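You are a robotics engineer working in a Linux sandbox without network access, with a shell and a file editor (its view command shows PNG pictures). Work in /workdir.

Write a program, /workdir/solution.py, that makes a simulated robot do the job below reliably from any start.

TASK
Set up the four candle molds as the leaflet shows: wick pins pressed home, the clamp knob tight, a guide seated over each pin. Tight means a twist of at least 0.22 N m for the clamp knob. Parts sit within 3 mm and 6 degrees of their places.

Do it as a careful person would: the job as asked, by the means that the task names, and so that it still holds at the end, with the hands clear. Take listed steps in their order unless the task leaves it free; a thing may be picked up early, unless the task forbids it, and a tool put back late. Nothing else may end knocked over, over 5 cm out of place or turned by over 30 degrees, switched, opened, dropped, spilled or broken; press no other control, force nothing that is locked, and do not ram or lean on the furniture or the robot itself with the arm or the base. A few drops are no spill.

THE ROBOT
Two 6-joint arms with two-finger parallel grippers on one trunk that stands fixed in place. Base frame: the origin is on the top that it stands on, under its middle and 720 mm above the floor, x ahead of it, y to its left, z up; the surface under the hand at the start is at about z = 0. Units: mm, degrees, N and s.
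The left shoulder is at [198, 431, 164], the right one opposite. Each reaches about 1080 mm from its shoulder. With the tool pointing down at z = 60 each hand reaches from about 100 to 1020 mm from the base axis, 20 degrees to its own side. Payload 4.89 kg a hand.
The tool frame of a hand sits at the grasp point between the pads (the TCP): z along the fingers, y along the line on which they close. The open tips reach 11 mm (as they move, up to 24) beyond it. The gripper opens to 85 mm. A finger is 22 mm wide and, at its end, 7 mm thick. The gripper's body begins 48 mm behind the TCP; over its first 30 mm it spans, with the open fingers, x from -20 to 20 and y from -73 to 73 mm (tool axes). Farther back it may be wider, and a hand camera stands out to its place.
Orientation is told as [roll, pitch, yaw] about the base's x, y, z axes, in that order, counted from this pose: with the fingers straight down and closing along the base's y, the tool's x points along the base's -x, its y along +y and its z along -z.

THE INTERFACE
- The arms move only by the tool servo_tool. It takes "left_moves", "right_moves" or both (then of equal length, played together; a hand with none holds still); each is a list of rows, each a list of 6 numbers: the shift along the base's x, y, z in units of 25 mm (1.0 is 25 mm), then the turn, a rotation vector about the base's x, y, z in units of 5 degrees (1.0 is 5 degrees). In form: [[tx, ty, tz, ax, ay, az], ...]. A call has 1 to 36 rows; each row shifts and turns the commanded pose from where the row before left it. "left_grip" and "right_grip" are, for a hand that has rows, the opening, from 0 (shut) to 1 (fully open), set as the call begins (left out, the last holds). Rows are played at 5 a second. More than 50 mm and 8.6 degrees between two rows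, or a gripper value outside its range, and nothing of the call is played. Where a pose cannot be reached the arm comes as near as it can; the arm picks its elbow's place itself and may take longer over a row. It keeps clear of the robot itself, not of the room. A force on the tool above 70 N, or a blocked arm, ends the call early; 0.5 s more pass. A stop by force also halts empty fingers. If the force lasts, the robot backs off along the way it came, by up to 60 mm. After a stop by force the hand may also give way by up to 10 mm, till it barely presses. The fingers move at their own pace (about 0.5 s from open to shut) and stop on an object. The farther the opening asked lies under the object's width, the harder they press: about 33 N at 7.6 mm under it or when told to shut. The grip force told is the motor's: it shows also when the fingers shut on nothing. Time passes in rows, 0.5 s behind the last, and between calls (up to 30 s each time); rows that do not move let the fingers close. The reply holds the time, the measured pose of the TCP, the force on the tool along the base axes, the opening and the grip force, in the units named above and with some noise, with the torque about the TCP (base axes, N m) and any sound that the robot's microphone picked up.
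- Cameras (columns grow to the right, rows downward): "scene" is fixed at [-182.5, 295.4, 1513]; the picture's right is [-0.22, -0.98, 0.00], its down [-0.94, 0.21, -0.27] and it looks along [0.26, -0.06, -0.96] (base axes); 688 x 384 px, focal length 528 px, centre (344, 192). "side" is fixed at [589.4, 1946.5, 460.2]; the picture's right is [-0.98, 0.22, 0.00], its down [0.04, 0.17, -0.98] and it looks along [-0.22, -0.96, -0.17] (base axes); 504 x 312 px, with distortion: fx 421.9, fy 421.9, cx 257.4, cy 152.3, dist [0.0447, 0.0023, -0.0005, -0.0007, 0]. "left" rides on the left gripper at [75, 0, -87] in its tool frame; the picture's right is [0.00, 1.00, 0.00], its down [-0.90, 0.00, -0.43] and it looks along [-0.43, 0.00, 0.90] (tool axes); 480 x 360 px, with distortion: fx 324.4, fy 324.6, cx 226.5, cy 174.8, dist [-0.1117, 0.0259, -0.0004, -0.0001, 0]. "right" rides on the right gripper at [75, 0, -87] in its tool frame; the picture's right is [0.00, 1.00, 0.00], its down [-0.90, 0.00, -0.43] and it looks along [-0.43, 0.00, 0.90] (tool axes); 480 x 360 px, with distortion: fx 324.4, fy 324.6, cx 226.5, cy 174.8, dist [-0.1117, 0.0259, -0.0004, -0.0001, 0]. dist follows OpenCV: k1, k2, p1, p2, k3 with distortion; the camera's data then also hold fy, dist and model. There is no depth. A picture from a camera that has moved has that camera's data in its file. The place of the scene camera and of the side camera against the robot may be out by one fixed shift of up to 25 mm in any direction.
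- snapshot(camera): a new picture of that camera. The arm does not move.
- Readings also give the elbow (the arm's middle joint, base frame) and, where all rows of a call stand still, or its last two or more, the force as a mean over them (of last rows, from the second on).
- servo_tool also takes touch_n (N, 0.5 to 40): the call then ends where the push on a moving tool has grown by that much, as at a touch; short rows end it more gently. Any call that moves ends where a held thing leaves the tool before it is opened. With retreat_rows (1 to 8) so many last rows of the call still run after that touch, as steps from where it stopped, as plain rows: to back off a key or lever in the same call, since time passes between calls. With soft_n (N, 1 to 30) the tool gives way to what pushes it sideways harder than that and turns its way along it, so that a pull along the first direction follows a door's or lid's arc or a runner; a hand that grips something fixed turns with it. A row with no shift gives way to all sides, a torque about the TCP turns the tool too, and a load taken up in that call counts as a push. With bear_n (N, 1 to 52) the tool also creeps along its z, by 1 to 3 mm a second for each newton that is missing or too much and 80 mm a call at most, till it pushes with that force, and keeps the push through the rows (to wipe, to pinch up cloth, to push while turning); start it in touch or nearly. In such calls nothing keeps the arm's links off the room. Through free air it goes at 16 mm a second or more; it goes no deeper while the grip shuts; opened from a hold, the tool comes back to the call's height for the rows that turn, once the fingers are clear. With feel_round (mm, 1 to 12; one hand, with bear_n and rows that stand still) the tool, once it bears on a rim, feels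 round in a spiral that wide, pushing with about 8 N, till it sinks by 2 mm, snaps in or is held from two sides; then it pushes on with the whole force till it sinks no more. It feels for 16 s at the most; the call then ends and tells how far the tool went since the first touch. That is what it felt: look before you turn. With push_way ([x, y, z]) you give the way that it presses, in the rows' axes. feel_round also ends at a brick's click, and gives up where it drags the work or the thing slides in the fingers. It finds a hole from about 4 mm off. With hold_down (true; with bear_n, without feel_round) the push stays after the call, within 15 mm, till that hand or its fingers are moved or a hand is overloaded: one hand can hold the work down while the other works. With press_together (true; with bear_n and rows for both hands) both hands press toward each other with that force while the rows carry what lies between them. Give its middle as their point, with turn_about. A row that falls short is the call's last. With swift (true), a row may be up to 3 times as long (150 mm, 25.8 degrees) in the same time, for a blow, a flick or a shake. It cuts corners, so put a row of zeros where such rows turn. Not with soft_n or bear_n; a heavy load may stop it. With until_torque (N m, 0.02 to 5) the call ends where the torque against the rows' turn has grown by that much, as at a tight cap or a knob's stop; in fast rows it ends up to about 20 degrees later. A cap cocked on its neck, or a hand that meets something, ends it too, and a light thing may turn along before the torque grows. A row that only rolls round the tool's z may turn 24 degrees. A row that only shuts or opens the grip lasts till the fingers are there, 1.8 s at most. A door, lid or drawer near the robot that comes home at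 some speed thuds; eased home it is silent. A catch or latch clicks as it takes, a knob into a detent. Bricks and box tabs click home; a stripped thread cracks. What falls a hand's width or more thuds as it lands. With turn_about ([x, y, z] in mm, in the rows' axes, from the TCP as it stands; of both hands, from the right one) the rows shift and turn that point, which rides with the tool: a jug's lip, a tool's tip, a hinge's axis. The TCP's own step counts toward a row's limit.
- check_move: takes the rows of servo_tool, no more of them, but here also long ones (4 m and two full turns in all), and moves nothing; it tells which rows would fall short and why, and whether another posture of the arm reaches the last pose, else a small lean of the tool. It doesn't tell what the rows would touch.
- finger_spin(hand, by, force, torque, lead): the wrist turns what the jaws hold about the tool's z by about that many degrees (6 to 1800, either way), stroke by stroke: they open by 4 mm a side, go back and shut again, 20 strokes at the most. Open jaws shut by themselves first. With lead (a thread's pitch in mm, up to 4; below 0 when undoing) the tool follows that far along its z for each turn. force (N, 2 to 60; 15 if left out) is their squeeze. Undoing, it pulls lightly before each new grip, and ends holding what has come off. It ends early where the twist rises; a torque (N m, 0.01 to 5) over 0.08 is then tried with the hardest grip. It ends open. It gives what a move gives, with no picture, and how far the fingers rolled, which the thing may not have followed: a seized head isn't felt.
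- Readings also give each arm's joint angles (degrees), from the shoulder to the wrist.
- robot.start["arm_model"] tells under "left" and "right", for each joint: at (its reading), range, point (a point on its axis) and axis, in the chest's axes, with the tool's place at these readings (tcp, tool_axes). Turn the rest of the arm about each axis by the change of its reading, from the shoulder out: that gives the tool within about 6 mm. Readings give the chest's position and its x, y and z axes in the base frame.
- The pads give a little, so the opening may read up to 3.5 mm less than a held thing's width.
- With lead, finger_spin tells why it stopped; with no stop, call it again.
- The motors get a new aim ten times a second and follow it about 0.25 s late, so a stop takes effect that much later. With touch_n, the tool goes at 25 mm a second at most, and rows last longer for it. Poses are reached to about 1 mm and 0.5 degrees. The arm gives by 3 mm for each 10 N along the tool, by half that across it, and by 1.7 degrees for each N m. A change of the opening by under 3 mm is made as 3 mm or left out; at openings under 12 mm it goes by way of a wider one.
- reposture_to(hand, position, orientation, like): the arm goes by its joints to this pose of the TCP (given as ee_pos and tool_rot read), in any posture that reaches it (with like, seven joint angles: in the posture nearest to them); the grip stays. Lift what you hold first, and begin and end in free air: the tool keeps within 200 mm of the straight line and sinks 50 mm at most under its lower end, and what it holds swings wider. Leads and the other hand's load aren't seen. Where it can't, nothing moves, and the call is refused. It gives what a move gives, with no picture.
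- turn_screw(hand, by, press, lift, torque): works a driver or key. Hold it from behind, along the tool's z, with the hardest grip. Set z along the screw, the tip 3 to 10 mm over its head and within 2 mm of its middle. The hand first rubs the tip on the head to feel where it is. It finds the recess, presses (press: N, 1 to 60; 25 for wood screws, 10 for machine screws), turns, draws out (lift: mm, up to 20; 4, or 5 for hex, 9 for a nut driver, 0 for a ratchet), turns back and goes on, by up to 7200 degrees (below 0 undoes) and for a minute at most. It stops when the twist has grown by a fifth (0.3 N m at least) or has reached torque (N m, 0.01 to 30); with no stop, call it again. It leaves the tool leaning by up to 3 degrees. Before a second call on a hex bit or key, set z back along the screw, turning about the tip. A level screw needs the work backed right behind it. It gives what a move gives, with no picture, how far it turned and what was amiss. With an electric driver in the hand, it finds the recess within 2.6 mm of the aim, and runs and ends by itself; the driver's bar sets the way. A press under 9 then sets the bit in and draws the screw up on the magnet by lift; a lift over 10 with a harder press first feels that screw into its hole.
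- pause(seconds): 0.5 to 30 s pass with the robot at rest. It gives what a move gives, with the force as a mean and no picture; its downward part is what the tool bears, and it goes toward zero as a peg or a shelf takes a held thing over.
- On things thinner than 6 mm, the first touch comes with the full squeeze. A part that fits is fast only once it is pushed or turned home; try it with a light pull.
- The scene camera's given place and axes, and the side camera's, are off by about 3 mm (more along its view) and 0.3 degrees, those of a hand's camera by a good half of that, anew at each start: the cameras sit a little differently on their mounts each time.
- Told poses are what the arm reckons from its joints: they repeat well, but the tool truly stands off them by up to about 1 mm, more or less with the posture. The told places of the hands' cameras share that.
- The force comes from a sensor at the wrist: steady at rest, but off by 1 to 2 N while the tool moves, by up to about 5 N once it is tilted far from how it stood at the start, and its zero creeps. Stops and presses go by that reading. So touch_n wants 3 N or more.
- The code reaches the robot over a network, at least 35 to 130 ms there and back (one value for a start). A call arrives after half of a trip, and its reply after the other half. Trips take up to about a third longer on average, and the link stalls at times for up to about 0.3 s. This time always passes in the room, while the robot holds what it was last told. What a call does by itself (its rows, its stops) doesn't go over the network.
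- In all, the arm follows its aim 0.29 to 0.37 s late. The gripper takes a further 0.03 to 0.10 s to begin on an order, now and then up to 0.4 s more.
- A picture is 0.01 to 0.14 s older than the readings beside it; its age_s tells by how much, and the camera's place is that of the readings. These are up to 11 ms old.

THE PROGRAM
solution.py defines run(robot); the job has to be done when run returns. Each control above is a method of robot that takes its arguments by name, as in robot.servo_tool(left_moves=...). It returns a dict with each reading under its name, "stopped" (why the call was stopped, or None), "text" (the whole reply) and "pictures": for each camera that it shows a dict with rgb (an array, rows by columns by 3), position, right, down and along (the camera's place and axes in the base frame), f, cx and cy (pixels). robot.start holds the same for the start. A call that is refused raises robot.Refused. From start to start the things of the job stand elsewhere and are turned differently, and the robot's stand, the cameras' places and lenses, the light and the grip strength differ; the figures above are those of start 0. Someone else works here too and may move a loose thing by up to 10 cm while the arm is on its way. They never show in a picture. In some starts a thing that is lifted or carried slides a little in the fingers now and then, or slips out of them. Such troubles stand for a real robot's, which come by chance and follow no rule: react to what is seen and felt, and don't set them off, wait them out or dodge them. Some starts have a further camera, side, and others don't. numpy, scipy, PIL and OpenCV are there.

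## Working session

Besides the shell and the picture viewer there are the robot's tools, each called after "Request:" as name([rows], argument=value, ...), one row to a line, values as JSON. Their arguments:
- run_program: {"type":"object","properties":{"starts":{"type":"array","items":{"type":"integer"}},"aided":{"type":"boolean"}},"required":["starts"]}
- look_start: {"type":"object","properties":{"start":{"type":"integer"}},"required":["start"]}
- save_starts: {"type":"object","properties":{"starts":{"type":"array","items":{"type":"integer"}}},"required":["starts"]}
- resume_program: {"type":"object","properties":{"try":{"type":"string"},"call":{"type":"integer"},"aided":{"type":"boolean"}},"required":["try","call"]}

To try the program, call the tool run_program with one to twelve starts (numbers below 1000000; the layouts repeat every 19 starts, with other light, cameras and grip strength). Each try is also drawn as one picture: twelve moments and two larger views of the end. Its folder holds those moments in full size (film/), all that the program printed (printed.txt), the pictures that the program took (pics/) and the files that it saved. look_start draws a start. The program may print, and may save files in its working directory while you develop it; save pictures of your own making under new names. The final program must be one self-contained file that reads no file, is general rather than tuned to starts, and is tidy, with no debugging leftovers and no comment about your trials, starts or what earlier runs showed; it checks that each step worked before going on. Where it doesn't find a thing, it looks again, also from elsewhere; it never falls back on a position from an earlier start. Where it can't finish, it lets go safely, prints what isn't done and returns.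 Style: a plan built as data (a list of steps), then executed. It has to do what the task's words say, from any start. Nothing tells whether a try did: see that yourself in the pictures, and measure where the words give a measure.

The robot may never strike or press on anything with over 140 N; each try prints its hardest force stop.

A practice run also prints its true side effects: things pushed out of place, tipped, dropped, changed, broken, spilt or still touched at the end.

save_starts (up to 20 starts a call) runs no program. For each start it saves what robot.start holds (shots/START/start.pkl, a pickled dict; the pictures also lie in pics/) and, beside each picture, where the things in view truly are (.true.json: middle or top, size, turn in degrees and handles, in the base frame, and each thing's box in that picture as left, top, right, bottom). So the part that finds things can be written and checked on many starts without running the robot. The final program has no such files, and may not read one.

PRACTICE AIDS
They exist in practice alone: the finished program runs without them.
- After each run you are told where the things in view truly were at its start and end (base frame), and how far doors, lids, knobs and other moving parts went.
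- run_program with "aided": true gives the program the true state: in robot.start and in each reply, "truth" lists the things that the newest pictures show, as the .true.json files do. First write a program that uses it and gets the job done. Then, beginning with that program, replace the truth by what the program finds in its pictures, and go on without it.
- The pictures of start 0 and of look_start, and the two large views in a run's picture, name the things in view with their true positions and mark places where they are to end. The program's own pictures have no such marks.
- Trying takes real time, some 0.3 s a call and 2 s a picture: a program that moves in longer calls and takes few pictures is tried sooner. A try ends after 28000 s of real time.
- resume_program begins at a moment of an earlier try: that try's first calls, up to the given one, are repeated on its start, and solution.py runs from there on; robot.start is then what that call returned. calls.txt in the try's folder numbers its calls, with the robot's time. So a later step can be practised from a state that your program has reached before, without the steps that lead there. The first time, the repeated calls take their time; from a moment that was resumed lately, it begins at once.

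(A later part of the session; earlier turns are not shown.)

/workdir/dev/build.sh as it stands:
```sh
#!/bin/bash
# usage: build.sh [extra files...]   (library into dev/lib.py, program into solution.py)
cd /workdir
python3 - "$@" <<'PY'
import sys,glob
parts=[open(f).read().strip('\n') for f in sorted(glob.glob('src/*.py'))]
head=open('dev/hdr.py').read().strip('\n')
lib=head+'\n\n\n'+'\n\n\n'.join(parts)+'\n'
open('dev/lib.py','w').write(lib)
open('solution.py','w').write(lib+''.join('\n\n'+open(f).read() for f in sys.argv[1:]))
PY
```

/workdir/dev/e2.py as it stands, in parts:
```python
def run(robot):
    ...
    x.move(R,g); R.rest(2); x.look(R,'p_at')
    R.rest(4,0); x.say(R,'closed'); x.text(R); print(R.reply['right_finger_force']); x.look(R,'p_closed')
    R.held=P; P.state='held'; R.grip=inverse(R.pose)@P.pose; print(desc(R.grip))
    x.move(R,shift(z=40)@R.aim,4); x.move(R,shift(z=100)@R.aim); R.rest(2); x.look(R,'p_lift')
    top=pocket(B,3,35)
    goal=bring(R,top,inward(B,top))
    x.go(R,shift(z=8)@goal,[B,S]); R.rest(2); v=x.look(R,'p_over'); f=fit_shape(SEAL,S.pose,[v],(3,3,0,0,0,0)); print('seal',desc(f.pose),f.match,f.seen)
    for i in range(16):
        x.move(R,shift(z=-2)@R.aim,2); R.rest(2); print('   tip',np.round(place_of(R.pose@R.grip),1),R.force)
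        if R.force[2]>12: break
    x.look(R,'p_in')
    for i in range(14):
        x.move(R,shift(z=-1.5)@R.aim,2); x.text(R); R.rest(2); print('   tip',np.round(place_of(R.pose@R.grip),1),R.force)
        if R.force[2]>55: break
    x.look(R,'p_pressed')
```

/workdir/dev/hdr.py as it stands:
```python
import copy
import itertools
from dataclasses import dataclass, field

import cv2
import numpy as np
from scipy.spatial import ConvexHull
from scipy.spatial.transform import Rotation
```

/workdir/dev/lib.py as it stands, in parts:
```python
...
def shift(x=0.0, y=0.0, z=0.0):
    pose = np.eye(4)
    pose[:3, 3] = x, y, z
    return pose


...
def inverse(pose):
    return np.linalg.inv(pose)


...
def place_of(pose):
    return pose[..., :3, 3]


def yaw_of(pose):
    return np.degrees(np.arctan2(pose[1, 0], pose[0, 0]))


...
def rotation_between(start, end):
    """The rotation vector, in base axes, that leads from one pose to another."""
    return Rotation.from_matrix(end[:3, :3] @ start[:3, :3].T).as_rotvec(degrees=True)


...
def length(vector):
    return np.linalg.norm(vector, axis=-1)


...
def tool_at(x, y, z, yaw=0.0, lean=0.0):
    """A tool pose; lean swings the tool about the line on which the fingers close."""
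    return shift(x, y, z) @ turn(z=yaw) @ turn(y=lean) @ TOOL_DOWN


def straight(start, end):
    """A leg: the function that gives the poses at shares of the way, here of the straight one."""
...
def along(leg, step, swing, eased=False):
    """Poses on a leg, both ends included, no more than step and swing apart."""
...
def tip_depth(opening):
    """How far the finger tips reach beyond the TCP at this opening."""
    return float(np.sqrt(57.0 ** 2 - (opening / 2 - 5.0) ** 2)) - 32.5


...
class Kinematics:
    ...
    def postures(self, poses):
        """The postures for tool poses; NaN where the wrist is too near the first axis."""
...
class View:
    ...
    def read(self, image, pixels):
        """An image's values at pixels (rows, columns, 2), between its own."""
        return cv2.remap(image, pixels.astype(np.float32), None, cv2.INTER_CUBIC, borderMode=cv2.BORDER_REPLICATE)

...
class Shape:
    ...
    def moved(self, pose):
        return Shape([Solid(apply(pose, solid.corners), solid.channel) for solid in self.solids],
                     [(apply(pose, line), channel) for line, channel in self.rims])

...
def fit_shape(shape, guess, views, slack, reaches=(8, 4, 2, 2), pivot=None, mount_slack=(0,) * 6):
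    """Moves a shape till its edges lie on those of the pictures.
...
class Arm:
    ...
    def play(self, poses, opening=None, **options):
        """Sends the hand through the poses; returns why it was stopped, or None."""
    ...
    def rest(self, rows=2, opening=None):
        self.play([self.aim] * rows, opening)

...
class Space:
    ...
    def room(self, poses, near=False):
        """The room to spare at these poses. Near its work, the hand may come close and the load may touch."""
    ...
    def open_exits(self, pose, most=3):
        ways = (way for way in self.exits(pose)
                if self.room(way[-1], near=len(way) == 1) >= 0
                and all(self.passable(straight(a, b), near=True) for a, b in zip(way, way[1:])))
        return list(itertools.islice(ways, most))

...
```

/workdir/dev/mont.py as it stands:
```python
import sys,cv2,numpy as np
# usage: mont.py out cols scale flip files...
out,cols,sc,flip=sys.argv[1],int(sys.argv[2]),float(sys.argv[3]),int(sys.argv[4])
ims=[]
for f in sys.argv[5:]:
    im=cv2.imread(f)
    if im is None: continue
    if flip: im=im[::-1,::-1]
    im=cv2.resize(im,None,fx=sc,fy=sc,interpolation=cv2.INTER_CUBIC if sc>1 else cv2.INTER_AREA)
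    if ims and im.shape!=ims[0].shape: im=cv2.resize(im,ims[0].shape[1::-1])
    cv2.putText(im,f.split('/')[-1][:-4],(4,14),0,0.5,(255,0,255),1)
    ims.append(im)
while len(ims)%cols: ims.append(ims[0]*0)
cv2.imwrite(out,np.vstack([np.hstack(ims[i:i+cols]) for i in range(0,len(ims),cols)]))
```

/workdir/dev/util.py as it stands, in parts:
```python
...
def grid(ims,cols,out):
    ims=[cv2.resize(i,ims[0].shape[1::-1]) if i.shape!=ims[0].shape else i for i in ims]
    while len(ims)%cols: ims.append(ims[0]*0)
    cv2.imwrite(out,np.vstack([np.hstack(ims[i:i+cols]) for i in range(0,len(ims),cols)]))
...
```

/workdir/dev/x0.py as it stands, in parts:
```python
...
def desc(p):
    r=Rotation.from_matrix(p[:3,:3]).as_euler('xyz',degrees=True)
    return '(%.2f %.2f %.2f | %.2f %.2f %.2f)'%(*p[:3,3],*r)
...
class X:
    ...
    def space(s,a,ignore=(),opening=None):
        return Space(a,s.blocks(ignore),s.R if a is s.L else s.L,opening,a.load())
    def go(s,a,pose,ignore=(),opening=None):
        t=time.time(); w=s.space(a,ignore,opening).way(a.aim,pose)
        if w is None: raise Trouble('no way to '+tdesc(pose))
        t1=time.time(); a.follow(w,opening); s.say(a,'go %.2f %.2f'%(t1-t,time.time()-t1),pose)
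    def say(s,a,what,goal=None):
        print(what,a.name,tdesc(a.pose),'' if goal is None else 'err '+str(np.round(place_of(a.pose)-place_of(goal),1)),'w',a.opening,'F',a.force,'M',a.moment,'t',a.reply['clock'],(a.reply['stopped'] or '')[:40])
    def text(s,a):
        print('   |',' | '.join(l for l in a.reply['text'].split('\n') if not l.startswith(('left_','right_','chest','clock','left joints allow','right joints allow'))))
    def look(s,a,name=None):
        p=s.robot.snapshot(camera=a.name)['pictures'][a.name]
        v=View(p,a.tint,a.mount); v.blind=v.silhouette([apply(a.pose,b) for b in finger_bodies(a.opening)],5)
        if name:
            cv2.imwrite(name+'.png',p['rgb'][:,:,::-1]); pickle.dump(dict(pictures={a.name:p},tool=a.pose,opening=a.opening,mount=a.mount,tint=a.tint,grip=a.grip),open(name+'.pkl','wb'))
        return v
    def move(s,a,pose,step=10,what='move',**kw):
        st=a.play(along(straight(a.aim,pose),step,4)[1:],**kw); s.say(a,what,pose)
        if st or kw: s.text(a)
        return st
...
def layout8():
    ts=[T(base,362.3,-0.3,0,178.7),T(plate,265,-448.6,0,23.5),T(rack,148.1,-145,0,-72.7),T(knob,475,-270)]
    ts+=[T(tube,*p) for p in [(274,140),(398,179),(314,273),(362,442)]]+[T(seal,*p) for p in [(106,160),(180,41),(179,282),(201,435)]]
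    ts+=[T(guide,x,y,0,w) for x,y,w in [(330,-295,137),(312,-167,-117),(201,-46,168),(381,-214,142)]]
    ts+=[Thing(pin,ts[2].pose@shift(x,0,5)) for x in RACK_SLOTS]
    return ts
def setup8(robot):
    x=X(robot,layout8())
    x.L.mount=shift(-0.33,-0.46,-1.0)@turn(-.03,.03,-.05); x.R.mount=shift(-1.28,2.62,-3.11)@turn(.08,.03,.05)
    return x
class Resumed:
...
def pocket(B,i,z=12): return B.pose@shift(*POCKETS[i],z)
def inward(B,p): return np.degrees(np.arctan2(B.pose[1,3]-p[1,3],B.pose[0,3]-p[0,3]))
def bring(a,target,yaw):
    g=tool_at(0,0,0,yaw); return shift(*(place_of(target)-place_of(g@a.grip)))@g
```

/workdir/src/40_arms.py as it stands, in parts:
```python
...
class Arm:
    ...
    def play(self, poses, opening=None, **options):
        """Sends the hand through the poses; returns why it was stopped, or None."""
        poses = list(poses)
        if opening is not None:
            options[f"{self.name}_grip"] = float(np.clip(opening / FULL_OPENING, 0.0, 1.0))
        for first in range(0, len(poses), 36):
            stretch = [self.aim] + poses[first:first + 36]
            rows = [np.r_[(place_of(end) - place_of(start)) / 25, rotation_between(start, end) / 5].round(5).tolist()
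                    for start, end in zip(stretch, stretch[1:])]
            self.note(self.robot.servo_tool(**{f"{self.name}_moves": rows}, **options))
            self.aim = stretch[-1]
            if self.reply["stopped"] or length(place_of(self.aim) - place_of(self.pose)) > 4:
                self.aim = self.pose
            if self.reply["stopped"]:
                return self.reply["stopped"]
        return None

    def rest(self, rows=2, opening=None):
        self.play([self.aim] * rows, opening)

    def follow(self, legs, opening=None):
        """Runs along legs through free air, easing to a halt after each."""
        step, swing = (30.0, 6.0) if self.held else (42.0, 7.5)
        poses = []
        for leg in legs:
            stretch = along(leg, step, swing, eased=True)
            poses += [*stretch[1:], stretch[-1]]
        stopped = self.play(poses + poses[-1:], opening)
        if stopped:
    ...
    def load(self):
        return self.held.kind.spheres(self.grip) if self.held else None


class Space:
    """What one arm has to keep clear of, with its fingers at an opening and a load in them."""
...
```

Request:
resume_program(try="010_start8", call=23, aided=true)

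```text
start 8: the program ran to its end; ended at 160 s after 82 calls; force stops 0; side effects: none; picture: runs/011_start8/film.png
truly, at the start (base frame, mm): mold base middle [362.0, 0.0, 62.0], turned 179.0 degrees; rubber seal middle [106.0, 160.0, 12.0], turned 137.0 degrees; mold tube middle [274.0, 140.0, 38.0], turned -97.0 degrees; pin guide middle [330.0, -295.0, 10.0], turned 137.0 degrees; rubber seal middle [180.0, 41.0, 12.0], turned 116.0 degrees; mold tube middle [398.0, 179.0, 38.0], turned -91.0 degrees; pin guide middle [312.0, -167.0, 10.0], turned -117.0 degrees; rubber seal middle [179.0, 282.0, 12.0], turned -110.0 degrees; mold tube middle [314.0, 273.0, 38.0], turned 155.0 degrees; pin guide middle [201.0, -46.0, 10.0], turned 168.0 degrees; rubber seal middle [201.0, 435.0, 12.0], turned -98.0 degrees; mold tube middle [362.0, 442.0, 38.0], turned 97.0 degrees; pin guide middle [381.0, -214.0, 10.0], turned 142.0 degrees; clamp plate middle [265.0, -448.0, 12.0], turned 23.0 degrees; wick pin middle [142.0, -126.0, 63.0], turned -73.0 degrees; wick pin middle [154.0, -164.0, 63.0], turned -73.0 degrees
truly, at the end (base frame, mm): mold base middle [362.0, 0.0, 62.0], turned 179.0 degrees; rubber seal middle [106.0, 160.0, 12.0], turned 137.0 degrees; mold tube middle [274.0, 140.0, 38.0], turned -97.0 degrees; pin guide middle [330.0, -295.0, 10.0], turned 137.0 degrees; rubber seal middle [321.0, 43.0, 24.0], turned -159.0 degrees; mold tube middle [398.0, 179.0, 38.0], turned -91.0 degrees; pin guide middle [312.0, -167.0, 10.0], turned -117.0 degrees; rubber seal middle [179.0, 282.0, 12.0], turned -110.0 degrees; mold tube middle [314.0, 273.0, 38.0], turned 155.0 degrees; pin guide middle [201.0, -46.0, 10.0],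 turned 168.0 degrees; rubber seal middle [201.0, 435.0, 12.0], turned -98.0 degrees; mold tube middle [362.0, 442.0, 38.0], turned 97.0 degrees; pin guide middle [381.0, -214.0, 10.0], turned 142.0 degrees; clamp plate middle [265.0, -448.0, 12.0], turned 23.0 degrees; wick pin middle [142.0, -126.0, 63.0], turned -73.0 degrees; wick pin middle [154.0, -164.0, 63.0], turned -73.0 degrees
| -0.10 -0.10 -46.00) err [0.7 0.1 0.2] w 0.0 F [ 0.2 -0.4  0.3] M [0.04 0.02 0.02] t 131.7 
   | 
   tip [322.1  42.6   9.8] [-0.02 -0.33  0.21]
move right (321.60 42.90 78.90 | -0.10 -0.10 -46.00) err [ 0.6  0.2 -0.5] w 0.0 F [ 0.1 -0.2  0.1] M [ 0.01 -0.01  0.01] t 133.7 
   | 
   tip [322.   42.7   7.7] [ 0.   -0.46  0.06]
move right (321.60 42.80 78.10 | 0.00 -0.10 -46.00) err [0.6 0.1 0.2] w 0.0 F [-0.1 -0.3  0.1] M [ 0.03 -0.04  0.01] t 135.8 
   | 
   tip [322.   42.6   6.9] [ 0.01 -0.36  0.2 ]
move right (321.70 42.90 76.10 | -0.10 -0.10 -46.00) err [ 0.7  0.2 -0.3] w 0.0 F [ 0.4 -0.2  0.2] M [0.04 0.04 0.01] t 137.9 
   | 
   tip [322.   42.7   4.8] [ 0.28 -0.35  0.3 ]
move right (321.60 42.80 74.80 | -0.10 -0.10 -46.00) err [ 0.6  0.1 -0.1] w 0.0 F [ 0.  -0.4  0.5] M [0.05 0.   0.01] t 140.0 
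   | 
   tip [322.   42.6   3.5] [ 0.09 -0.46  0.37]
move right (321.40 42.70 73.20 | -0.10 -0.10 -46.00) err [ 0.4 -0.  -0.2] w 0.0 F [ 0.1 -0.2  0.1] M [ 0.03 -0.01  0.02] t 142.0 
   | 
   tip [321.8  42.5   1.8] [-0.01 -0.3   0.33]
move right (321.80 42.60 72.10 | -0.10 -0.10 -46.00) err [ 0.8 -0.1  0.2] w 0.0 F [ 0.1 -0.4  0.1] M [ 0.04 -0.01  0.02] t 144.1 
   | 
   tip [322.2  42.4   0.7] [ 0.13 -0.45  0.29]
move right (321.60 42.60 70.00 | -0.10 -0.10 -46.00) err [ 0.6 -0.1 -0.4] w 0.0 F [ 0.2 -0.6  0.3] M [0.08 0.02 0.01] t 146.2 
   | 
   tip [322.   42.4  -1.4] [ 0.22 -0.45  0.3 ]
move right (321.50 42.40 69.00 | 0.00 -0.10 -46.00) err [ 0.5 -0.3  0.1] w 0.0 F [ 0.1 -0.6  0.3] M [0.08 0.   0.02] t 148.2 
   | 
   tip [321.9  42.2  -2.4] [ 0.18 -0.45  0.16]
move right (321.80 42.80 67.10 | 0.00 -0.10 -46.00) err [ 0.8  0.1 -0.3] w 0.0 F [-0.2 -0.2  0.5] M [ 0.03 -0.05  0.02] t 150.3 
   | 
   tip [322.1  42.5  -4.4] [-0.18 -0.38  0.41]
move right (321.90 42.90 66.10 | 0.00 -0.10 -46.00) err [0.9 0.2 0.2] w 0.0 F [-0.1 -0.4  0.7] M [ 0.05 -0.04  0.03] t 152.4 
   | 
   tip [322.3  42.6  -5.3] [-0.16 -0.34  0.63]
move right (321.70 42.60 65.10 | 0.00 -0.10 -46.00) err [ 0.7 -0.1  0.7] w 0.0 F [-0.5 -0.4  0.5] M [ 0.06 -0.09  0.01] t 154.4 
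   | 
   tip [322.1  42.4  -6.3] [-0.29 -0.36  0.48]
move right (321.60 42.70 63.00 | 0.00 -0.10 -46.00) err [ 0.6 -0.   0.1] w 0.0 F [-0.4 -0.2  0.5] M [ 0.01 -0.08  0.01] t 156.5 
   | 
   tip [322.   42.5  -8.3] [-0.31 -0.31  0.56]
move right (321.70 42.70 62.00 | 0.00 -0.10 -46.00) err [ 0.7 -0.   0.6] w 0.0 F [-0.4 -0.5  0.5] M [ 0.08 -0.07  0.02] t 158.6 
   | 
   tip [322.1  42.5  -9.3] [-0.21 -0.49  0.41]
```

```bash
cd /workdir; d=runs/011_start8; python3 dev/mont.py dev/a.png 3 1 0 $d/p_rack0.png $d/p_hover.png $d/p_at.png $d/p_closed.png $d/p_lift.png $d/p_over.png; head -20 $d/printed.txt | cut -c1-200
```

```text
go 0.07 4.58 left (450.40 519.50 379.90 | 0.20 -0.10 0.10) err [ 0.4 -0.5 -0.1] w 68.0 F [ 0.19 -0.15  0.69] M [ 0.07  0.03 -0.01] t 52.0 
go 0.05 4.26 right (148.30 -144.70 190.20 | -0.10 0.30 107.40) err [0.2 0.3 0.2] w 30.0 F [ 0.26 -0.09  0.25] M [0.02 0.02 0.  ] t 57.6 
go 0.05 3.37 right (148.50 -144.70 190.60 | -0.20 -0.10 17.40) err [0.4 0.3 0.6] w 30.0 F [-0.07 -0.34 -0.05] M [ 0.05 -0.03  0.  ] t 62.7 
rack (148.11 -148.74 0.00 | 0.00 0.00 -72.68) 0.5561959654178674
pin (0.16 0.94 0.00 | -0.98 0.91 -0.01) 0.2897196261682243 1.0
pin (-2.30 -0.42 0.01 | -1.34 -0.63 0.01) 0.7319587628865979 1.0
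pin (-1.65 -0.01 0.00 | -0.63 -0.99 0.01) 0.5679012345679012 1.0
pin (-1.29 -0.13 0.01 | -0.85 -1.41 0.01) 0.5428571428571428 1.0
go 0.06 4.02 right (130.70 -92.00 156.30 | 0.10 0.20 107.40) err [ 0.5 -0.5  0.3] w 30.0 F [ 0.2  -0.06  0.28] M [0.04 0.   0.01] t 68.3 
move right (130.40 -91.40 76.20 | 0.10 0.20 107.40) err [0.2 0.1 0.2] w 30.0 F [ 0.2 -0.2  0.3] M [0.04 0.01 0.  ] t 71.0 
closed right (130.50 -91.40 76.40 | 0.10 0.20 107.40)  w 0.0 F [ 0.   -0.32  0.14] M [ 0.07 -0.02  0.  ] t 74.1 
   | 
24.6
(-0.26 0.13 71.40 | -179.90 -0.20 0.08)
move right (130.30 -91.50 116.10 | 0.10 0.20 107.40) err [ 0.1 -0.   0.1] w 0.0 F [ 0.  -0.4 -0.4] M [ 0.05 -0.04 -0.01] t 77.2 
move right (130.10 -91.70 216.30 | 0.10 0.20 107.40) err [-0.1 -0.2  0.3] w 0.0 F [ 0.  -0.4 -0.7] M [ 0.06 -0.01 -0.02] t 80.1 
go 0.09 8.53 right (321.60 42.80 114.10 | 0.00 -0.10 -46.00) err [ 0.6  0.1 -0.3] w 0.0 F [ 0.06 -0.09  0.18] M [ 0.02 -0.01  0.01] t 93.0 
seal (321.32 42.00 12.00 | 0.00 0.00 178.70) 0.9473684210526315 0.8085106382978723
move right (321.70 42.90 112.30 | 0.00 -0.10 -46.00) err [ 0.7  0.2 -0.1] w 0.0 F [ 0.  -0.3  0.4] M [ 0.05 -0.02  0.01] t 95.4 
   tip [322.1  42.7  41. ] [ 0.05 -0.44  0.48]
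```

View /workdir/dev/a.png

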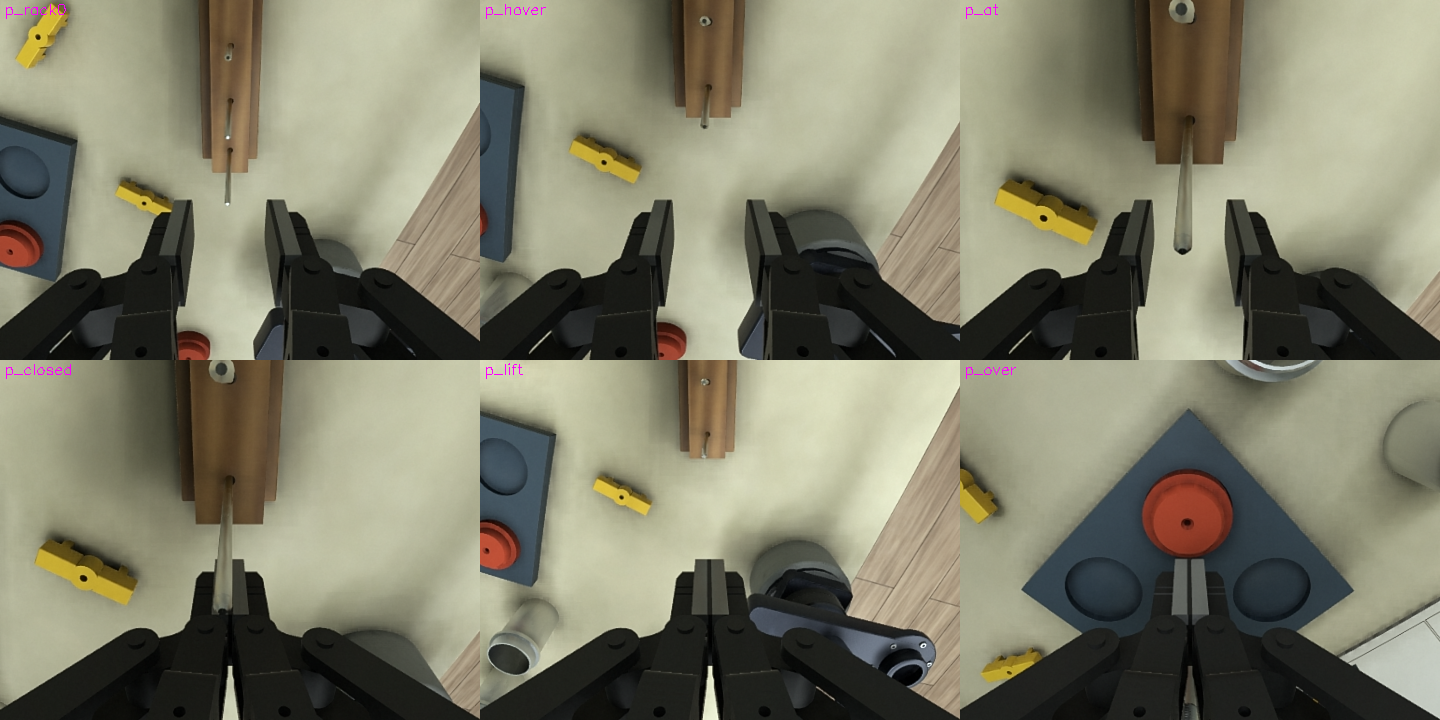

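```bash
cd /workdir; sed -i 's/T(rack,148.1,-145,0,-72.7)/T(rack,160,-183,0,-72.7)/' dev/x0.py; python3 - <<'EOF'
s=open('dev/e2.py').read()
s=s.replace("""x.move(R,shift(z=-2)@R.aim,2); R.rest(2); print""","""R.play([shift(z=-2)@R.aim]*3); print""")
s=s.replace("""x.move(R,shift(z=-1.5)@R.aim,2); x.text(R); R.rest(2); print""","""R.play([shift(z=-2)@R.aim]*3); x.text(R); print""")
open('dev/e2.py','w').write(s)
s=open('dev/x0.py').read()
s=s.replace("""        print('   |',' | '.join(l for l in a.reply['text'].split('\\n') if not l.startswith(('left_','right_','chest','clock','left joints allow','right joints allow'))))""",
"""        t=' | '.join(l for l in a.reply['text'].split('\\n') if not l.startswith(('left_','right_','chest','clock','left joints allow','right joints allow')))
        if t.strip(): print('   |',t)""")
open('dev/x0.py','w').write(s)
EOF
dev/build.sh dev/x0.py dev/e2.py
```

```text
(no output)
```

Request:
resume_program(try="010_start8", call=23)

```text
start 8: the program ran to its end; ended at 131 s after 49 calls; force stops 0; side effects: wax pin0 is still touched; picture: runs/012_start8/film.png
truly, at the start (base frame, mm): mold base middle [362.0, 0.0, 62.0], turned 179.0 degrees; rubber seal middle [106.0, 160.0, 12.0], turned 137.0 degrees; mold tube middle [274.0, 140.0, 38.0], turned -97.0 degrees; pin guide middle [330.0, -295.0, 10.0], turned 137.0 degrees; rubber seal middle [180.0, 41.0, 12.0], turned 116.0 degrees; mold tube middle [398.0, 179.0, 38.0], turned -91.0 degrees; pin guide middle [312.0, -167.0, 10.0], turned -117.0 degrees; rubber seal middle [179.0, 282.0, 12.0], turned -110.0 degrees; mold tube middle [314.0, 273.0, 38.0], turned 155.0 degrees; pin guide middle [201.0, -46.0, 10.0], turned 168.0 degrees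; rubber seal middle [201.0, 435.0, 12.0], turned -98.0 degrees; mold tube middle [362.0, 442.0, 38.0], turned 97.0 degrees; pin guide middle [381.0, -214.0, 10.0], turned 142.0 degrees; clamp plate middle [265.0, -448.0, 12.0], turned 23.0 degrees; wick pin middle [142.0, -126.0, 63.0], turned -73.0 degrees; wick pin middle [154.0, -164.0, 63.0], turned -73.0 degrees
truly, at the end (base frame, mm): mold base middle [362.0, 0.0, 62.0], turned 179.0 degrees; rubber seal middle [106.0, 160.0, 12.0], turned 137.0 degrees; mold tube middle [274.0, 140.0, 38.0], turned -97.0 degrees; pin guide middle [330.0, -295.0, 10.0], turned 137.0 degrees; rubber seal middle [322.0, 43.0, 24.0], turned -159.0 degrees; mold tube middle [398.0, 179.0, 38.0], turned -91.0 degrees; pin guide middle [312.0, -167.0, 10.0], turned -117.0 degrees; rubber seal middle [179.0, 282.0, 12.0], turned -110.0 degrees; mold tube middle [314.0, 273.0, 38.0], turned 155.0 degrees; pin guide middle [201.0, -46.0, 10.0], turned 168.0 degrees; rubber seal middle [201.0, 435.0, 12.0], turned -98.0 degrees; mold tube middle [362.0, 442.0, 38.0], turned 97.0 degrees; pin guide middle [381.0, -214.0, 10.0], turned 142.0 degrees; clamp plate middle [265.0, -448.0, 12.0], turned 23.0 degrees; wick pin middle [322.0, 43.0, 74.0], turned 132.0 degrees; wick pin middle [154.0, -164.0, 63.0], turned -73.0 degrees

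rack (159.06 -184.23 0.00 | 0.00 0.00 -72.67) 0.9884726224783862
pin (-0.50 0.36 0.00 | -0.91 -0.15 0.00) 0.8141592920353983 1.0
pin (-0.26 -0.16 0.00 | -0.96 -0.06 0.00) 0.6631578947368421 1.0
pin (-0.20 -0.68 0.01 | -1.61 0.09 -0.00) 0.6746987951807228 1.0
pin (-0.41 -0.24 0.00 | -1.21 -0.12 0.00) 0.5714285714285714 1.0
go 0.05 3.94 right (141.60 -127.10 155.90 | -0.20 0.00 107.40) err [ 0.4 -0.1 -0.1] w 30.0 F [ 0.13 -0.09  0.15] M [ 0.03 -0.03  0.02] t 68.1 
move right (141.40 -126.50 76.20 | -0.20 0.00 107.40) err [0.2 0.5 0.2] w 30.0 F [-0.3 -0.3  0.1] M [ 0.03 -0.06  0.01] t 70.8 
closed right (141.30 -126.50 76.30 | -0.20 0.00 107.40)  w 3.5 F [-0.19 -0.34  0.08] M [ 0.04 -0.02  0.01] t 73.8 
26.1
(0.40 0.49 71.30 | 179.80 0.00 0.07)
move right (141.00 -127.00 115.80 | -0.20 0.00 107.40) err [-0.2 -0.  -0.2] w 3.5 F [-0.2 -0.3 -0.3] M [ 0.05 -0.04 -0.01] t 76.9 
move right (140.80 -127.30 216.00 | -0.20 0.00 107.40) err [-0.4 -0.3  0. ] w 3.5 F [ 0.1 -0.1 -0.5] M [ 0.02  0.02 -0.02] t 79.8 
go 0.10 17.21 right (320.70 42.20 114.10 | 0.00 -0.10 -46.00) err [-0.5  0.2 -0.2] w 3.5 F [ 0.11 -0.18  0.17] M [0.03 0.   0.  ] t 93.5 
seal (321.34 41.93 12.00 | 0.00 0.00 178.70) 0.958904109589041 0.776595744680851
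   tip [321.   42.9  40.7] [-0.15 -0.21  0.27]
   tip [320.9  42.8  39. ] [-0.32 -0.26  0.1 ]
   tip [320.8  42.8  36.7] [-0.01 -0.48  0.29]
   tip [320.8  42.7  34.5] [0.02 0.   0.36]
   tip [320.9  42.7  32.2] [-0.03 -0.16  0.32]
   tip [320.6  43.2  30.5] [-0.2  -0.03  0.39]
   tip [321.   43.   29.3] [-0.24 -0.21  2.04]
   tip [321.   43.1  28.4] [-0.26 -0.34  3.45]
   tip [320.8  43.   25.5] [-0.28 -0.31  1.62]
   tip [320.9  42.8  23.6] [-0.54 -0.4   2.41]
   tip [320.8  43.1  22.6] [-0.79 -0.39  4.96]
   tip [321.   43.4  21.3] [-1.16 -0.81  7.66]
   tip [321.   43.4  18.1] [-0.96 -1.01  6.39]
   tip [321.1  43.4  17.2] [-1.02 -1.41  5.29]
   tip [321.3  43.6  17.2] [-1.72 -2.27 10.63]
   tip [321.2  43.2  16.3] [-2.02 -1.25 13.35]
   tip [321.5  43.4  14.5] [-2.39 -2.09 13.41]
   tip [321.3  43.3  12.5] [-2.08 -2.34 13.32]
   tip [321.4  43.3  12.2] [-2.48 -2.   17.4 ]
   tip [321.5  43.4  12.1] [-2.61 -2.78 22.43]
   tip [321.5  43.3  12. ] [-2.35 -2.53 27.1 ]
   tip [321.7  43.8  11.9] [-3.62 -4.13 32.05]
   tip [321.7  43.8  11.9] [-3.55 -4.04 36.6 ]
   tip [321.8  43.9  11.8] [-4.27 -4.85 41.53]
   tip [321.9  44.   11.7] [-5.07 -5.78 46.29]
   tip [322.   44.2  11.7] [-5.94 -6.74 51.25]
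   tip [322.1  44.4  11.6] [-6.79 -7.74 55.96]
```

```bash
cd /workdir; d=runs/012_start8; cat > dev/t3.py <<'EOF'
from util import *
ims=[]
for n in ('p_hover','p_at','p_closed','p_lift','p_over','p_in'):
    im=cv2.imread(f'runs/012_start8/{n}.png')[110:330,140:320]
    ims.append(cv2.resize(im,None,fx=2,fy=2,interpolation=cv2.INTER_CUBIC))
grid(ims,6,'dev/a.png')
EOF
python3 dev/t3.py; tail -4 $d/calls.txt
```

```text
69 128.3 s servo_tool
70 129.6 s servo_tool
71 131.0 s servo_tool
72 131.1 s snapshot
```

View /workdir/dev/a.png

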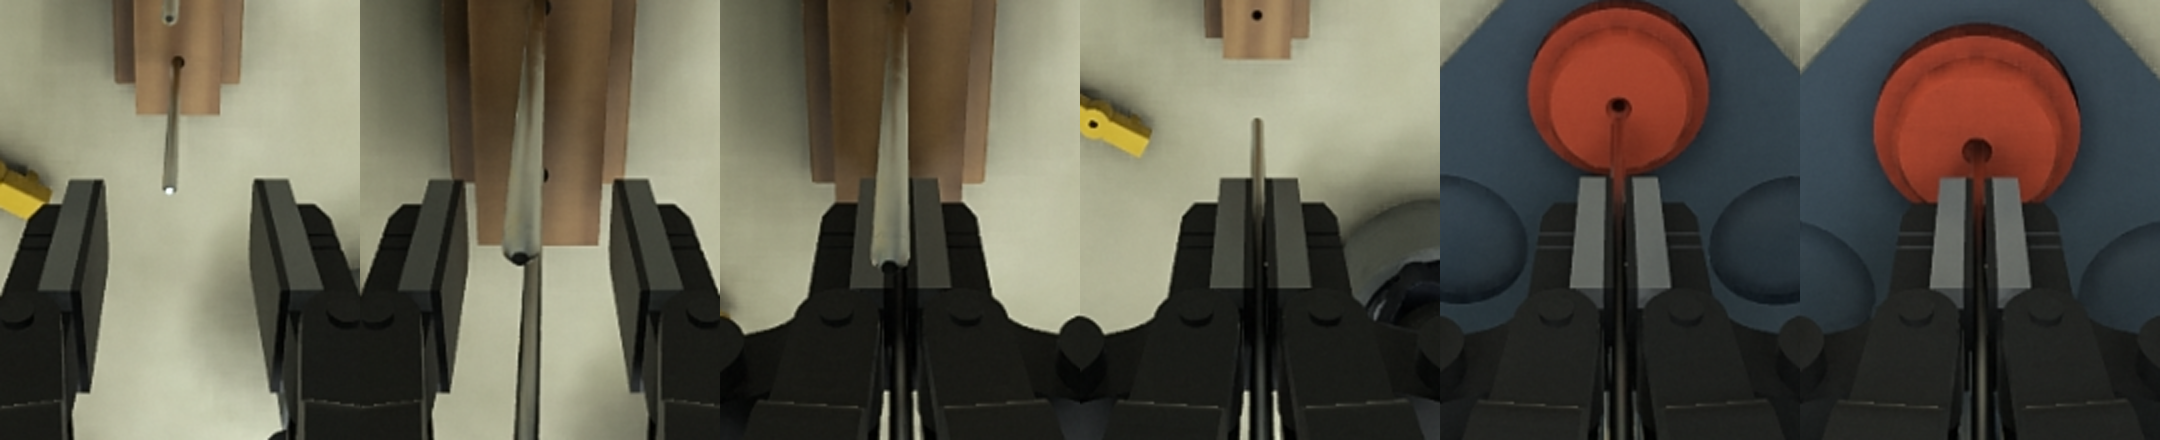

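```bash
cd /workdir; sed -i 's/T(rack,160,-183,0,-72.7)/T(rack,159.06,-184.23,0,-72.67)/' dev/x0.py; cat >> dev/x0.py <<'EOF'
def squashed(shape,grip,k):
    m=inverse(grip)@np.diag([1,k,1,1.])@grip
    return shape.moved(m)
def of(x,kind): return [t for t in x.things if t.kind is kind]
def pick(x,a,t,z,yaws,width,close,shape=None,name='',hover=55):
    shape=shape or t.kind.shape; op=min(85,width+24)
    sp=x.space(a,[t],op)
    c=[tool_at(*place_of(t.pose)[:2],z,y) for y in yaws]
    c=[g for g in c if sp.room(np.array([g,shift(z=hover)@g]),True)>=0 and abs(a.kinematics.postures(g)[0,5])<160]
    g=min(c,key=lambda g:abs(a.kinematics.postures(g)[0,5]-a.kinematics.postures(a.pose)[0,5]))
    rel=inverse(t.pose)@g
    x.go(a,shift(z=hover)@g,[t],op)
    if t.kind is not pin:
        v=x.look(a,name+'_hover'); f=fit_shape(shape,t.pose,[v],(10,10,0,0,0,8 if t.kind.period else 0),(12,8,4,2,2)); print('  fit',desc(f.pose),f.match,f.seen); t.pose=f.pose
    x.move(a,t.pose@rel,8); a.rest(1)
    a.rest(3,close); a.held=t; t.state='held'; a.grip=inverse(a.pose)@t.pose; x.say(a,'closed'); print('  grip',desc(a.grip),a.reply[a.name+'_finger_force'])
    x.move(a,shift(z=45)@a.aim,6); a.rest(1)
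    v=x.look(a,name+'_lift')
    if t.kind is seal: shape=squashed(shape,a.grip,min(1,(a.opening+1.5)/54))
    if t.kind is not pin:
        f=fit_shape(shape,a.pose@a.grip,[v],(2,2,0,0,0,2 if t.kind.period else 0),(4,2,2)); print('  in hand',desc(inverse(a.pose)@f.pose),f.match,f.seen); a.grip=inverse(a.pose)@f.pose
def probe(x,a,step,n,limit):
    start=a.aim
    for i in range(n):
        a.play([shift(z=-step)@a.aim]*3); x.text(a); print('   at',np.round(place_of(a.pose@a.grip),1),a.force,a.moment,a.opening)
        if a.force[2]>limit: break
def unload(x,a):
    a.play([shift(z=max(0,a.pose[2,3]-a.aim[2,3]))@a.aim]*2)
def release(x,a,opening,target,up=50):
    t=a.held; a.rest(3,opening); a.held=None; t.state='fitted'; t.pose=target; x.move(a,shift(z=up)@a.aim,10); a.rest(1)
def press(x,a,goal,n):
    a.play(along(straight(a.aim,goal),1.5,4)[1:],touch_n=n); print('  pressed to',np.round(place_of(a.pose@a.grip),1),a.force,(a.reply['stopped'] or '')[:30])
EOF
cat > dev/e3.py <<'EOF'
def run(robot):
    robot=Resumed(robot,8)
    x=setup8(robot); L,R=x.L,x.R
    B=x.things[0]; K=x.things[2]
    S=of(x,seal); P=of(x,pin); U=of(x,tube)
    S[1].pose=pocket(B,3); S[1].state='fitted'
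    R.aim=shift(z=-16.5)@R.pose; R.held=P[0]; unload(x,R); release(x,R,24,pocket(B,3,17),80); x.look(R,'p_done')
    x.go(R,tool_at(450,-480,380,0))
    for s,i in((S[0],0),(S[2],1),(S[3],2)):
        pick(x,L,s,7.5+tip_depth(54),range(0,360,15),54,49,name=f'seal{i}')
        tg=pocket(B,i); 
        goal=min((bring(L,tg,inward(B,tg)+d) for d in(0,180)),key=lambda g:abs(L.kinematics.postures(g)[0,5])>160)
        x.go(L,shift(z=15)@goal,[B]); press(x,L,shift(z=-5)@goal,8); release(x,L,68,tg)
    x.go(L,tool_at(450,520,380,0))
    for p,i in((P[1],0),(P[2],1),(P[3],2)):
        pick(x,R,p,74,[yaw_of(K.pose),yaw_of(K.pose)+180],4,0,name=f'pin{i}')
        tg=pocket(B,i,17); goal=min((bring(R,tg,inward(B,tg)+d) for d in(0,180)),key=lambda g:abs(R.kinematics.postures(g)[0,5])>160)
        x.go(R,shift(z=26)@goal,[B]); press(x,R,shift(z=-16)@goal,30); release(x,R,24,tg,80)
    x.go(R,tool_at(450,-480,380,0))
    for u,i in zip(U,range(4)):
        pick(x,L,u,72,range(0,360,15),54,40,name=f'tube{i}')
        tg=pocket(B,i,26); goal=min((bring(L,tg,inward(B,tg)+d) for d in(0,180)),key=lambda g:abs(L.kinematics.postures(g)[0,5])>160)
        x.go(L,shift(z=115)@goal,[B]); x.look(L,f'tube{i}_over')
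        x.move(L,shift(z=12)@goal,5)
        if i==0: probe(x,L,2,16,45); unload(x,L)
        else: press(x,L,shift(z=-12)@goal,25)
        release(x,L,70,tg,70); x.look(L,f'tube{i}_done')
    x.go(L,tool_at(450,520,380,0))
EOF
dev/build.sh dev/x0.py dev/e3.py
```

```text
(no output)
```

Request:
resume_program(try="012_start8", call=71)

```text
start 8: the program crashed; ended at 180 s after 20 calls; force stops 0; side effects: none; picture: runs/013_start8/film.png
truly, at the start (base frame, mm): mold base middle [362.0, 0.0, 62.0], turned 179.0 degrees; rubber seal middle [106.0, 160.0, 12.0], turned 137.0 degrees; mold tube middle [274.0, 140.0, 38.0], turned -97.0 degrees; pin guide middle [330.0, -295.0, 10.0], turned 137.0 degrees; rubber seal middle [180.0, 41.0, 12.0], turned 116.0 degrees; mold tube middle [398.0, 179.0, 38.0], turned -91.0 degrees; pin guide middle [312.0, -167.0, 10.0], turned -117.0 degrees; rubber seal middle [179.0, 282.0, 12.0], turned -110.0 degrees; mold tube middle [314.0, 273.0, 38.0], turned 155.0 degrees; pin guide middle [201.0, -46.0, 10.0], turned 168.0 degrees; rubber seal middle [201.0, 435.0, 12.0], turned -98.0 degrees; mold tube middle [362.0, 442.0, 38.0], turned 97.0 degrees; pin guide middle [381.0, -214.0, 10.0], turned 142.0 degrees; clamp plate middle [265.0, -448.0, 12.0], turned 23.0 degrees; wick pin middle [142.0, -126.0, 63.0], turned -73.0 degrees; wick pin middle [154.0, -164.0, 63.0], turned -73.0 degrees
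truly, at the end (base frame, mm): mold base middle [362.0, 0.0, 62.0], turned 179.0 degrees; rubber seal middle [319.0, -41.0, 24.0], turned -89.0 degrees; mold tube middle [274.0, 140.0, 38.0], turned -97.0 degrees; pin guide middle [330.0, -295.0, 10.0], turned 137.0 degrees; rubber seal middle [322.0, 43.0, 24.0], turned -159.0 degrees; mold tube middle [398.0, 179.0, 38.0], turned -91.0 degrees; pin guide middle [312.0, -167.0, 10.0], turned -117.0 degrees; rubber seal middle [179.0, 282.0, 12.0], turned -110.0 degrees; mold tube middle [314.0, 273.0, 38.0], turned 155.0 degrees; pin guide middle [201.0, -46.0, 10.0], turned 168.0 degrees; rubber seal middle [201.0, 435.0, 12.0], turned -98.0 degrees; mold tube middle [362.0, 442.0, 38.0], turned 97.0 degrees; pin guide middle [381.0, -214.0, 10.0], turned 142.0 degrees; clamp plate middle [265.0, -448.0, 12.0], turned 23.0 degrees; wick pin middle [322.0, 43.0, 75.0], turned 132.0 degrees; wick pin middle [154.0, -164.0, 63.0], turned -73.0 degrees
move right (320.60 42.10 156.70 | 0.20 -0.10 -46.00) err [-1.4 -1.4 -6.2] w 24.0 F [ 0.2 -0.5 -0.4] M [0.08 0.   0.  ] t 137.0 
go 0.07 3.96 right (449.80 -479.70 380.10 | -0.30 0.00 -0.40) err [-0.2  0.3  0.1] w 24.0 F [ 0.23 -0.13 -0.19] M [0.05 0.04 0.  ] t 144.7 
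go 0.06 4.49 left (105.60 160.70 82.50 | -0.10 -0.10 -90.00) err [-0.4  0.7 -0.1] w 78.8 F [ 0.36 -0.37  0.24] M [0.03 0.02 0.  ] t 151.8 
  fit (106.18 159.28 0.00 | 0.00 0.00 0.00) 0.9903846153846154 1.0
move left (105.70 160.40 27.60 | -0.10 -0.10 -90.00) err [-0.5  1.1  0. ] w 78.8 F [-0.4 -0.3  1.8] M [ 0.04 -0.06  0.  ] t 154.1 
closed left (105.60 160.40 28.10 | -0.20 -0.10 -90.00)  w 52.1 F [-0.64  0.66  3.77] M [-0.05 -0.1  -0.02] t 157.2 
  grip (-1.07 0.68 28.10 | -179.90 0.20 90.00) 10.9
move left (105.10 160.10 71.80 | -0.20 -0.10 -90.00) err [-1.1  0.8 -0.8] w 51.6 F [0.1 0.2 0. ] M [-0.02  0.01 -0.03] t 159.5 
  in hand (-0.98 0.62 28.10 | -179.90 0.20 90.00) 1.0 0.6691176470588235
go 0.11 16.53 left (318.50 -41.50 54.40 | 0.00 0.00 43.80) err [-0.6  1.  -0.7] w 51.6 F [ 0.22 -0.49  0.68] M [ 0.08 -0.03  0.  ] t 172.4 
  pressed to [319.3 -40.2  14.1] [ 0.2 -0.8  1.8] stopped in row 12 (left hand):
move left (318.00 -41.80 92.10 | -0.10 -0.10 43.90) err [-1.  -0.4 -0.1] w 68.3 F [ 0.3 -0.7  0.5] M [ 0.09  0.01 -0.02] t 178.9 
Traceback (most recent call last):
  File "solution.py", line 885, in run
    pick(x,L,s,7.5+tip_depth(54),range(0,360,15),54,49,name=f'seal{i}')
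    ~~~~^^^^^^^^^^^^^^^^^^^^^^^^^^^^^^^^^^^^^^^^^^^^^^^^^^^^^^^^^^^^^^^
  File "solution.py", line 851, in pick
    g=min(c,key=lambda g:abs(a.kinematics.postures(g)[0,5]-a.kinematics.postures(a.pose)[0,5]))
ValueError: min() iterable argument is empty
```

```bash
cd /workdir; python3 - <<'EOF'
s=open('src/40_arms.py').read()
s=s.replace('''            if self.reply["stopped"] or length(place_of(self.aim) - place_of(self.pose)) > 4:
                self.aim = self.pose
            if self.reply["stopped"]:
                return self.reply["stopped"]
        return None
''','''            if self.reply["stopped"]:
                self.aim = self.pose
                return self.reply["stopped"]
        return None

    def settle(self, pose):
        """Takes out what the hand stands off a pose that it has been sent to, in free air."""
        for _ in range(3):
            off = place_of(pose) - place_of(self.pose)
            if length(off[:2]) < 0.6 and abs(off[2]) < 0.8 and length(rotation_between(self.pose, pose)) < 0.45:
                break
            self.aim = self.pose
            self.play([*along(straight(self.pose, pose), 10, 4)[1:], pose])
        self.aim = pose
''')
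open('src/40_arms.py','w').write(s)
s=open('dev/x0.py').read()
s=s.replace("t1=time.time(); a.follow(w,opening);","t1=time.time(); a.follow(w,opening); a.settle(pose);")
open('dev/x0.py','w').write(s)
s=open('dev/e3.py').read()
a=s.index("    R.aim=shift"); b=s.index("    for p,i in((P[1]")
s=s[:a]+'''    S[0].pose=pocket(B,0); S[0].state='fitted'; P[0].pose=pocket(B,3,17); P[0].state='fitted'
    x.go(L,tool_at(150,800,380,60))
    for s,i in((S[2],1),(S[3],2)):
        pick(x,R,s,7.5+tip_depth(54),range(0,360,15),54,49,name=f'seal{i}')
        tg=pocket(B,i); 
        goal=min((bring(R,tg,inward(B,tg)+d) for d in(0,180)),key=lambda g:abs(R.kinematics.postures(g)[0,5])>160)
        x.go(R,shift(z=15)@goal,[B]); press(x,R,shift(z=-5)@goal,8); release(x,R,68,tg)
'''+s[b:]
open('dev/e3.py','w').write(s)
EOF
dev/build.sh dev/x0.py dev/e3.py; tail -2 runs/013_start8/calls.txt
cat > dev/t4.py <<'EOF'
from util import *
st=pickle.load(open('shots/8/start.pkl','rb'))
class Rb: start=st
L=Arm(Rb,'left');R=Arm(Rb,'right')
for p in [(150,800,380,60),(300,700,380,40),(0,850,380,80)]:
    L.pose=tool_at(*p); print(L.kinematics.postures(L.pose).round())
    sp=Space(R,[],L,78)
    for q in [(179,282),(201,435)]:
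        print(q,[round(sp.room(np.array([tool_at(*q,z,y) for z in(28,83,170)]),True)) if np.isfinite(sp.room(tool_at(*q,28,y),True)) else None for y in range(0,360,30)])
EOF
python3 dev/t4.py
```

```text
90 178.9 s servo_tool
91 179.8 s servo_tool
[[-97. 367. 458.  -0.  -0. -37.]]
(179, 282) [-56, -56, -56, -56, -56, -56, -56, -56, -67, -75, -56, -56]
(201, 435) [-135, -135, -135, -135, -135, -135, -135, -135, -135, -135, -135, -135]
[[-71. 344. 458.  -0.  -0. -31.]]
(179, 282) [-106, -106, -106, -106, -106, -106, -106, -106, -106, -106, -106, -106]
(201, 435) [-125, -125, -125, -125, -125, -125, -125, -125, -125, -125, -125, -125]
[[-116.  413.  458.   -0.   -0.  -36.]]
(179, 282) [4, 3, 7, 21, 21, 21, 4, 3, -8, -25, -27, -22]
(201, 435) [-121, -121, -121, -121, -121, -121, -121, -121, -121, -121, -121, -121]
```

```bash
cd /workdir; cat > dev/t4.py <<'EOF'
from util import *
st=pickle.load(open('shots/8/start.pkl','rb'))
class Rb: start=st
L=Arm(Rb,'left');R=Arm(Rb,'right')
sp=Space(L,[],None,76)
for name,zc,d in(('seal',None,7),('tube',62,15)):
  for r in (122,140,160,180,200,220,240):
    out=[]
    for lean in (0,15,30,45,60,70,80):
        z=zc or 2+d*np.cos(np.radians(lean))+11*np.sin(np.radians(lean))
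        ok=[]
        for y in range(0,360,15):
            g=tool_at(60+r,420,z,y,lean)@shift(z=-(tip_depth(54)-d))
            ro=sp.room(g,True)
            if ro>=0: ok.append((y,round(ro),len(sp.open_exits(g,1))))
        out.append(f'{lean}:'+','.join(str(o[0])+('' if o[2] else 'x') for o in ok))
    print(name,r,' '.join(out))
EOF
python3 dev/t4.py
```

```text
seal 122 0: 15: 30: 45:0,345 60:0,15,345 70:0,15,30,330,345 80:0,15,30,330,345
seal 140 0: 15: 30: 45:0,15,315,330,345 60:0,15,30,45,315,330,345 70:0,15,30,45,315,330,345 80:0,15,30,45,60,300,315,330,345
seal 160 0: 15: 30:0,315,330,345 45:0,15,30,285,300,315,330,345 60:0,15,30,45,60,285,300,315,330,345 70:0,15,30,45,60,75,285,300,315,330,345 80:0,15,30,45,60,75,285,300,315,330,345
seal 180 0: 15: 30:0,15,300,315,330,345 45:0,15,30,45,285,300,315,330,345 60:0,15,30,45,60,75,270,285,300,315,330,345 70:0,15,30,45,60,75,270,285,300,315,330,345 80:0,15,30,45,60,75,90,270,285,300,315,330,345
seal 200 0: 15:0,330,345 30:0,15,30,45,300,315,330,345 45:0,15,30,45,60,285,300,315,330,345 60:0,15,30,45,60,75,270,285,300,315,330,345 70:0,15,30,45,60,75,90,270,285,300,315,330,345 80:0,15,30,45,60,75,90,270,285,300,315,330,345
seal 220 0: 15:0,15,30,315,330,345 30:0,15,30,45,60,285,300,315,330,345 45:0,15,30,45,60,75,270,285,300,315,330,345 60:0,15,30,45,60,75,90,270,285,300,315,330,345 70:0,15,30,45,60,75,90,270,285,300,315,330,345 80:0,15,30,45,60,75,90,285,300,315,330,345
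seal 240 0: 15:0,15,30,45,60,75,90,300,315,330,345 30:0,15,30,45,60,75,90,285,300,315,330,345 45:0,15,30,45,60,75,90,270,285,300,315,330,345 60:0,15,30,45,60,75,90,270,285,300,315,330,345 70:0,15,30,45,60,75,90,105,270,285,300,315,330,345 80:0,15,30,45,60,75,90,105,285,300,315,330,345
tube 122 0: 15: 30: 45:345 60:0,15,345 70:0,15,345 80:0,15,345
tube 140 0: 15: 30: 45:0,15,330,345 60:0,15,30,45,315,330,345 70:0,15,30,45,315,330,345 80:0,15,30,45,315,330,345
tube 160 0: 15: 30:0,300,315,330,345 45:0,15,30,285,300,315,330,345 60:0,15,30,45,60,285,300,315,330,345 70:0,15,30,45,60,285,300,315,330,345 80:0,15,30,45,60,285,300,315,330,345
tube 180 0: 15:315x,330 30:0,15,285,300,315,330,345 45:0,15,30,45,285,300,315,330,345 60:0,15,30,45,60,270,285,300,315,330,345 70:0,15,30,45,60,75,270,285,300,315,330,345 80:0,15,30,45,60,75,270,285,300,315,330,345
tube 200 0: 15:0,300,315,330,345 30:0,15,30,45,285,300,315,330,345 45:0,15,30,45,60,270,285,300,315,330,345 60:0,15,30,45,60,75,270,285,300,315,330,345 70:0,15,30,45,60,75,270,285,300,315,330,345 80:0,15,30,45,60,75,285,300,315,330,345
tube 220 0:90,105x,120x,135x,150x,165,180,195,240,255,270,285x,300x,315x,330x 15:0,15,30,285,300,315,330,345 30:0,15,30,45,60,285,300,315,330,345 45:0,15,30,45,60,75,270,285,300,315,330,345 60:0,15,30,45,60,75,90,270,285,300,315,330,345 70:0,15,30,45,60,75,90,270,285,300,315,330,345 80:0,15,30,45,60,75,90,285,300,315,330,345
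tube 240 0:0,75,90,105,120,135,150,165,180,195,225,240,255,270,285,300,315,330,345 15:0,15,30,45,60,75,90,270,285,300,315,330,345 30:0,15,30,45,60,75,90,270,285,300,315,330,345 45:0,15,30,45,60,75,90,270,285,300,315,330,345 60:0,15,30,45,60,75,90,270,285,300,315,330,345 70:0,15,30,45,60,75,90,270,285,300,315,330,345 80:0,15,30,45,60,75,90,285,300,315,330,345
```

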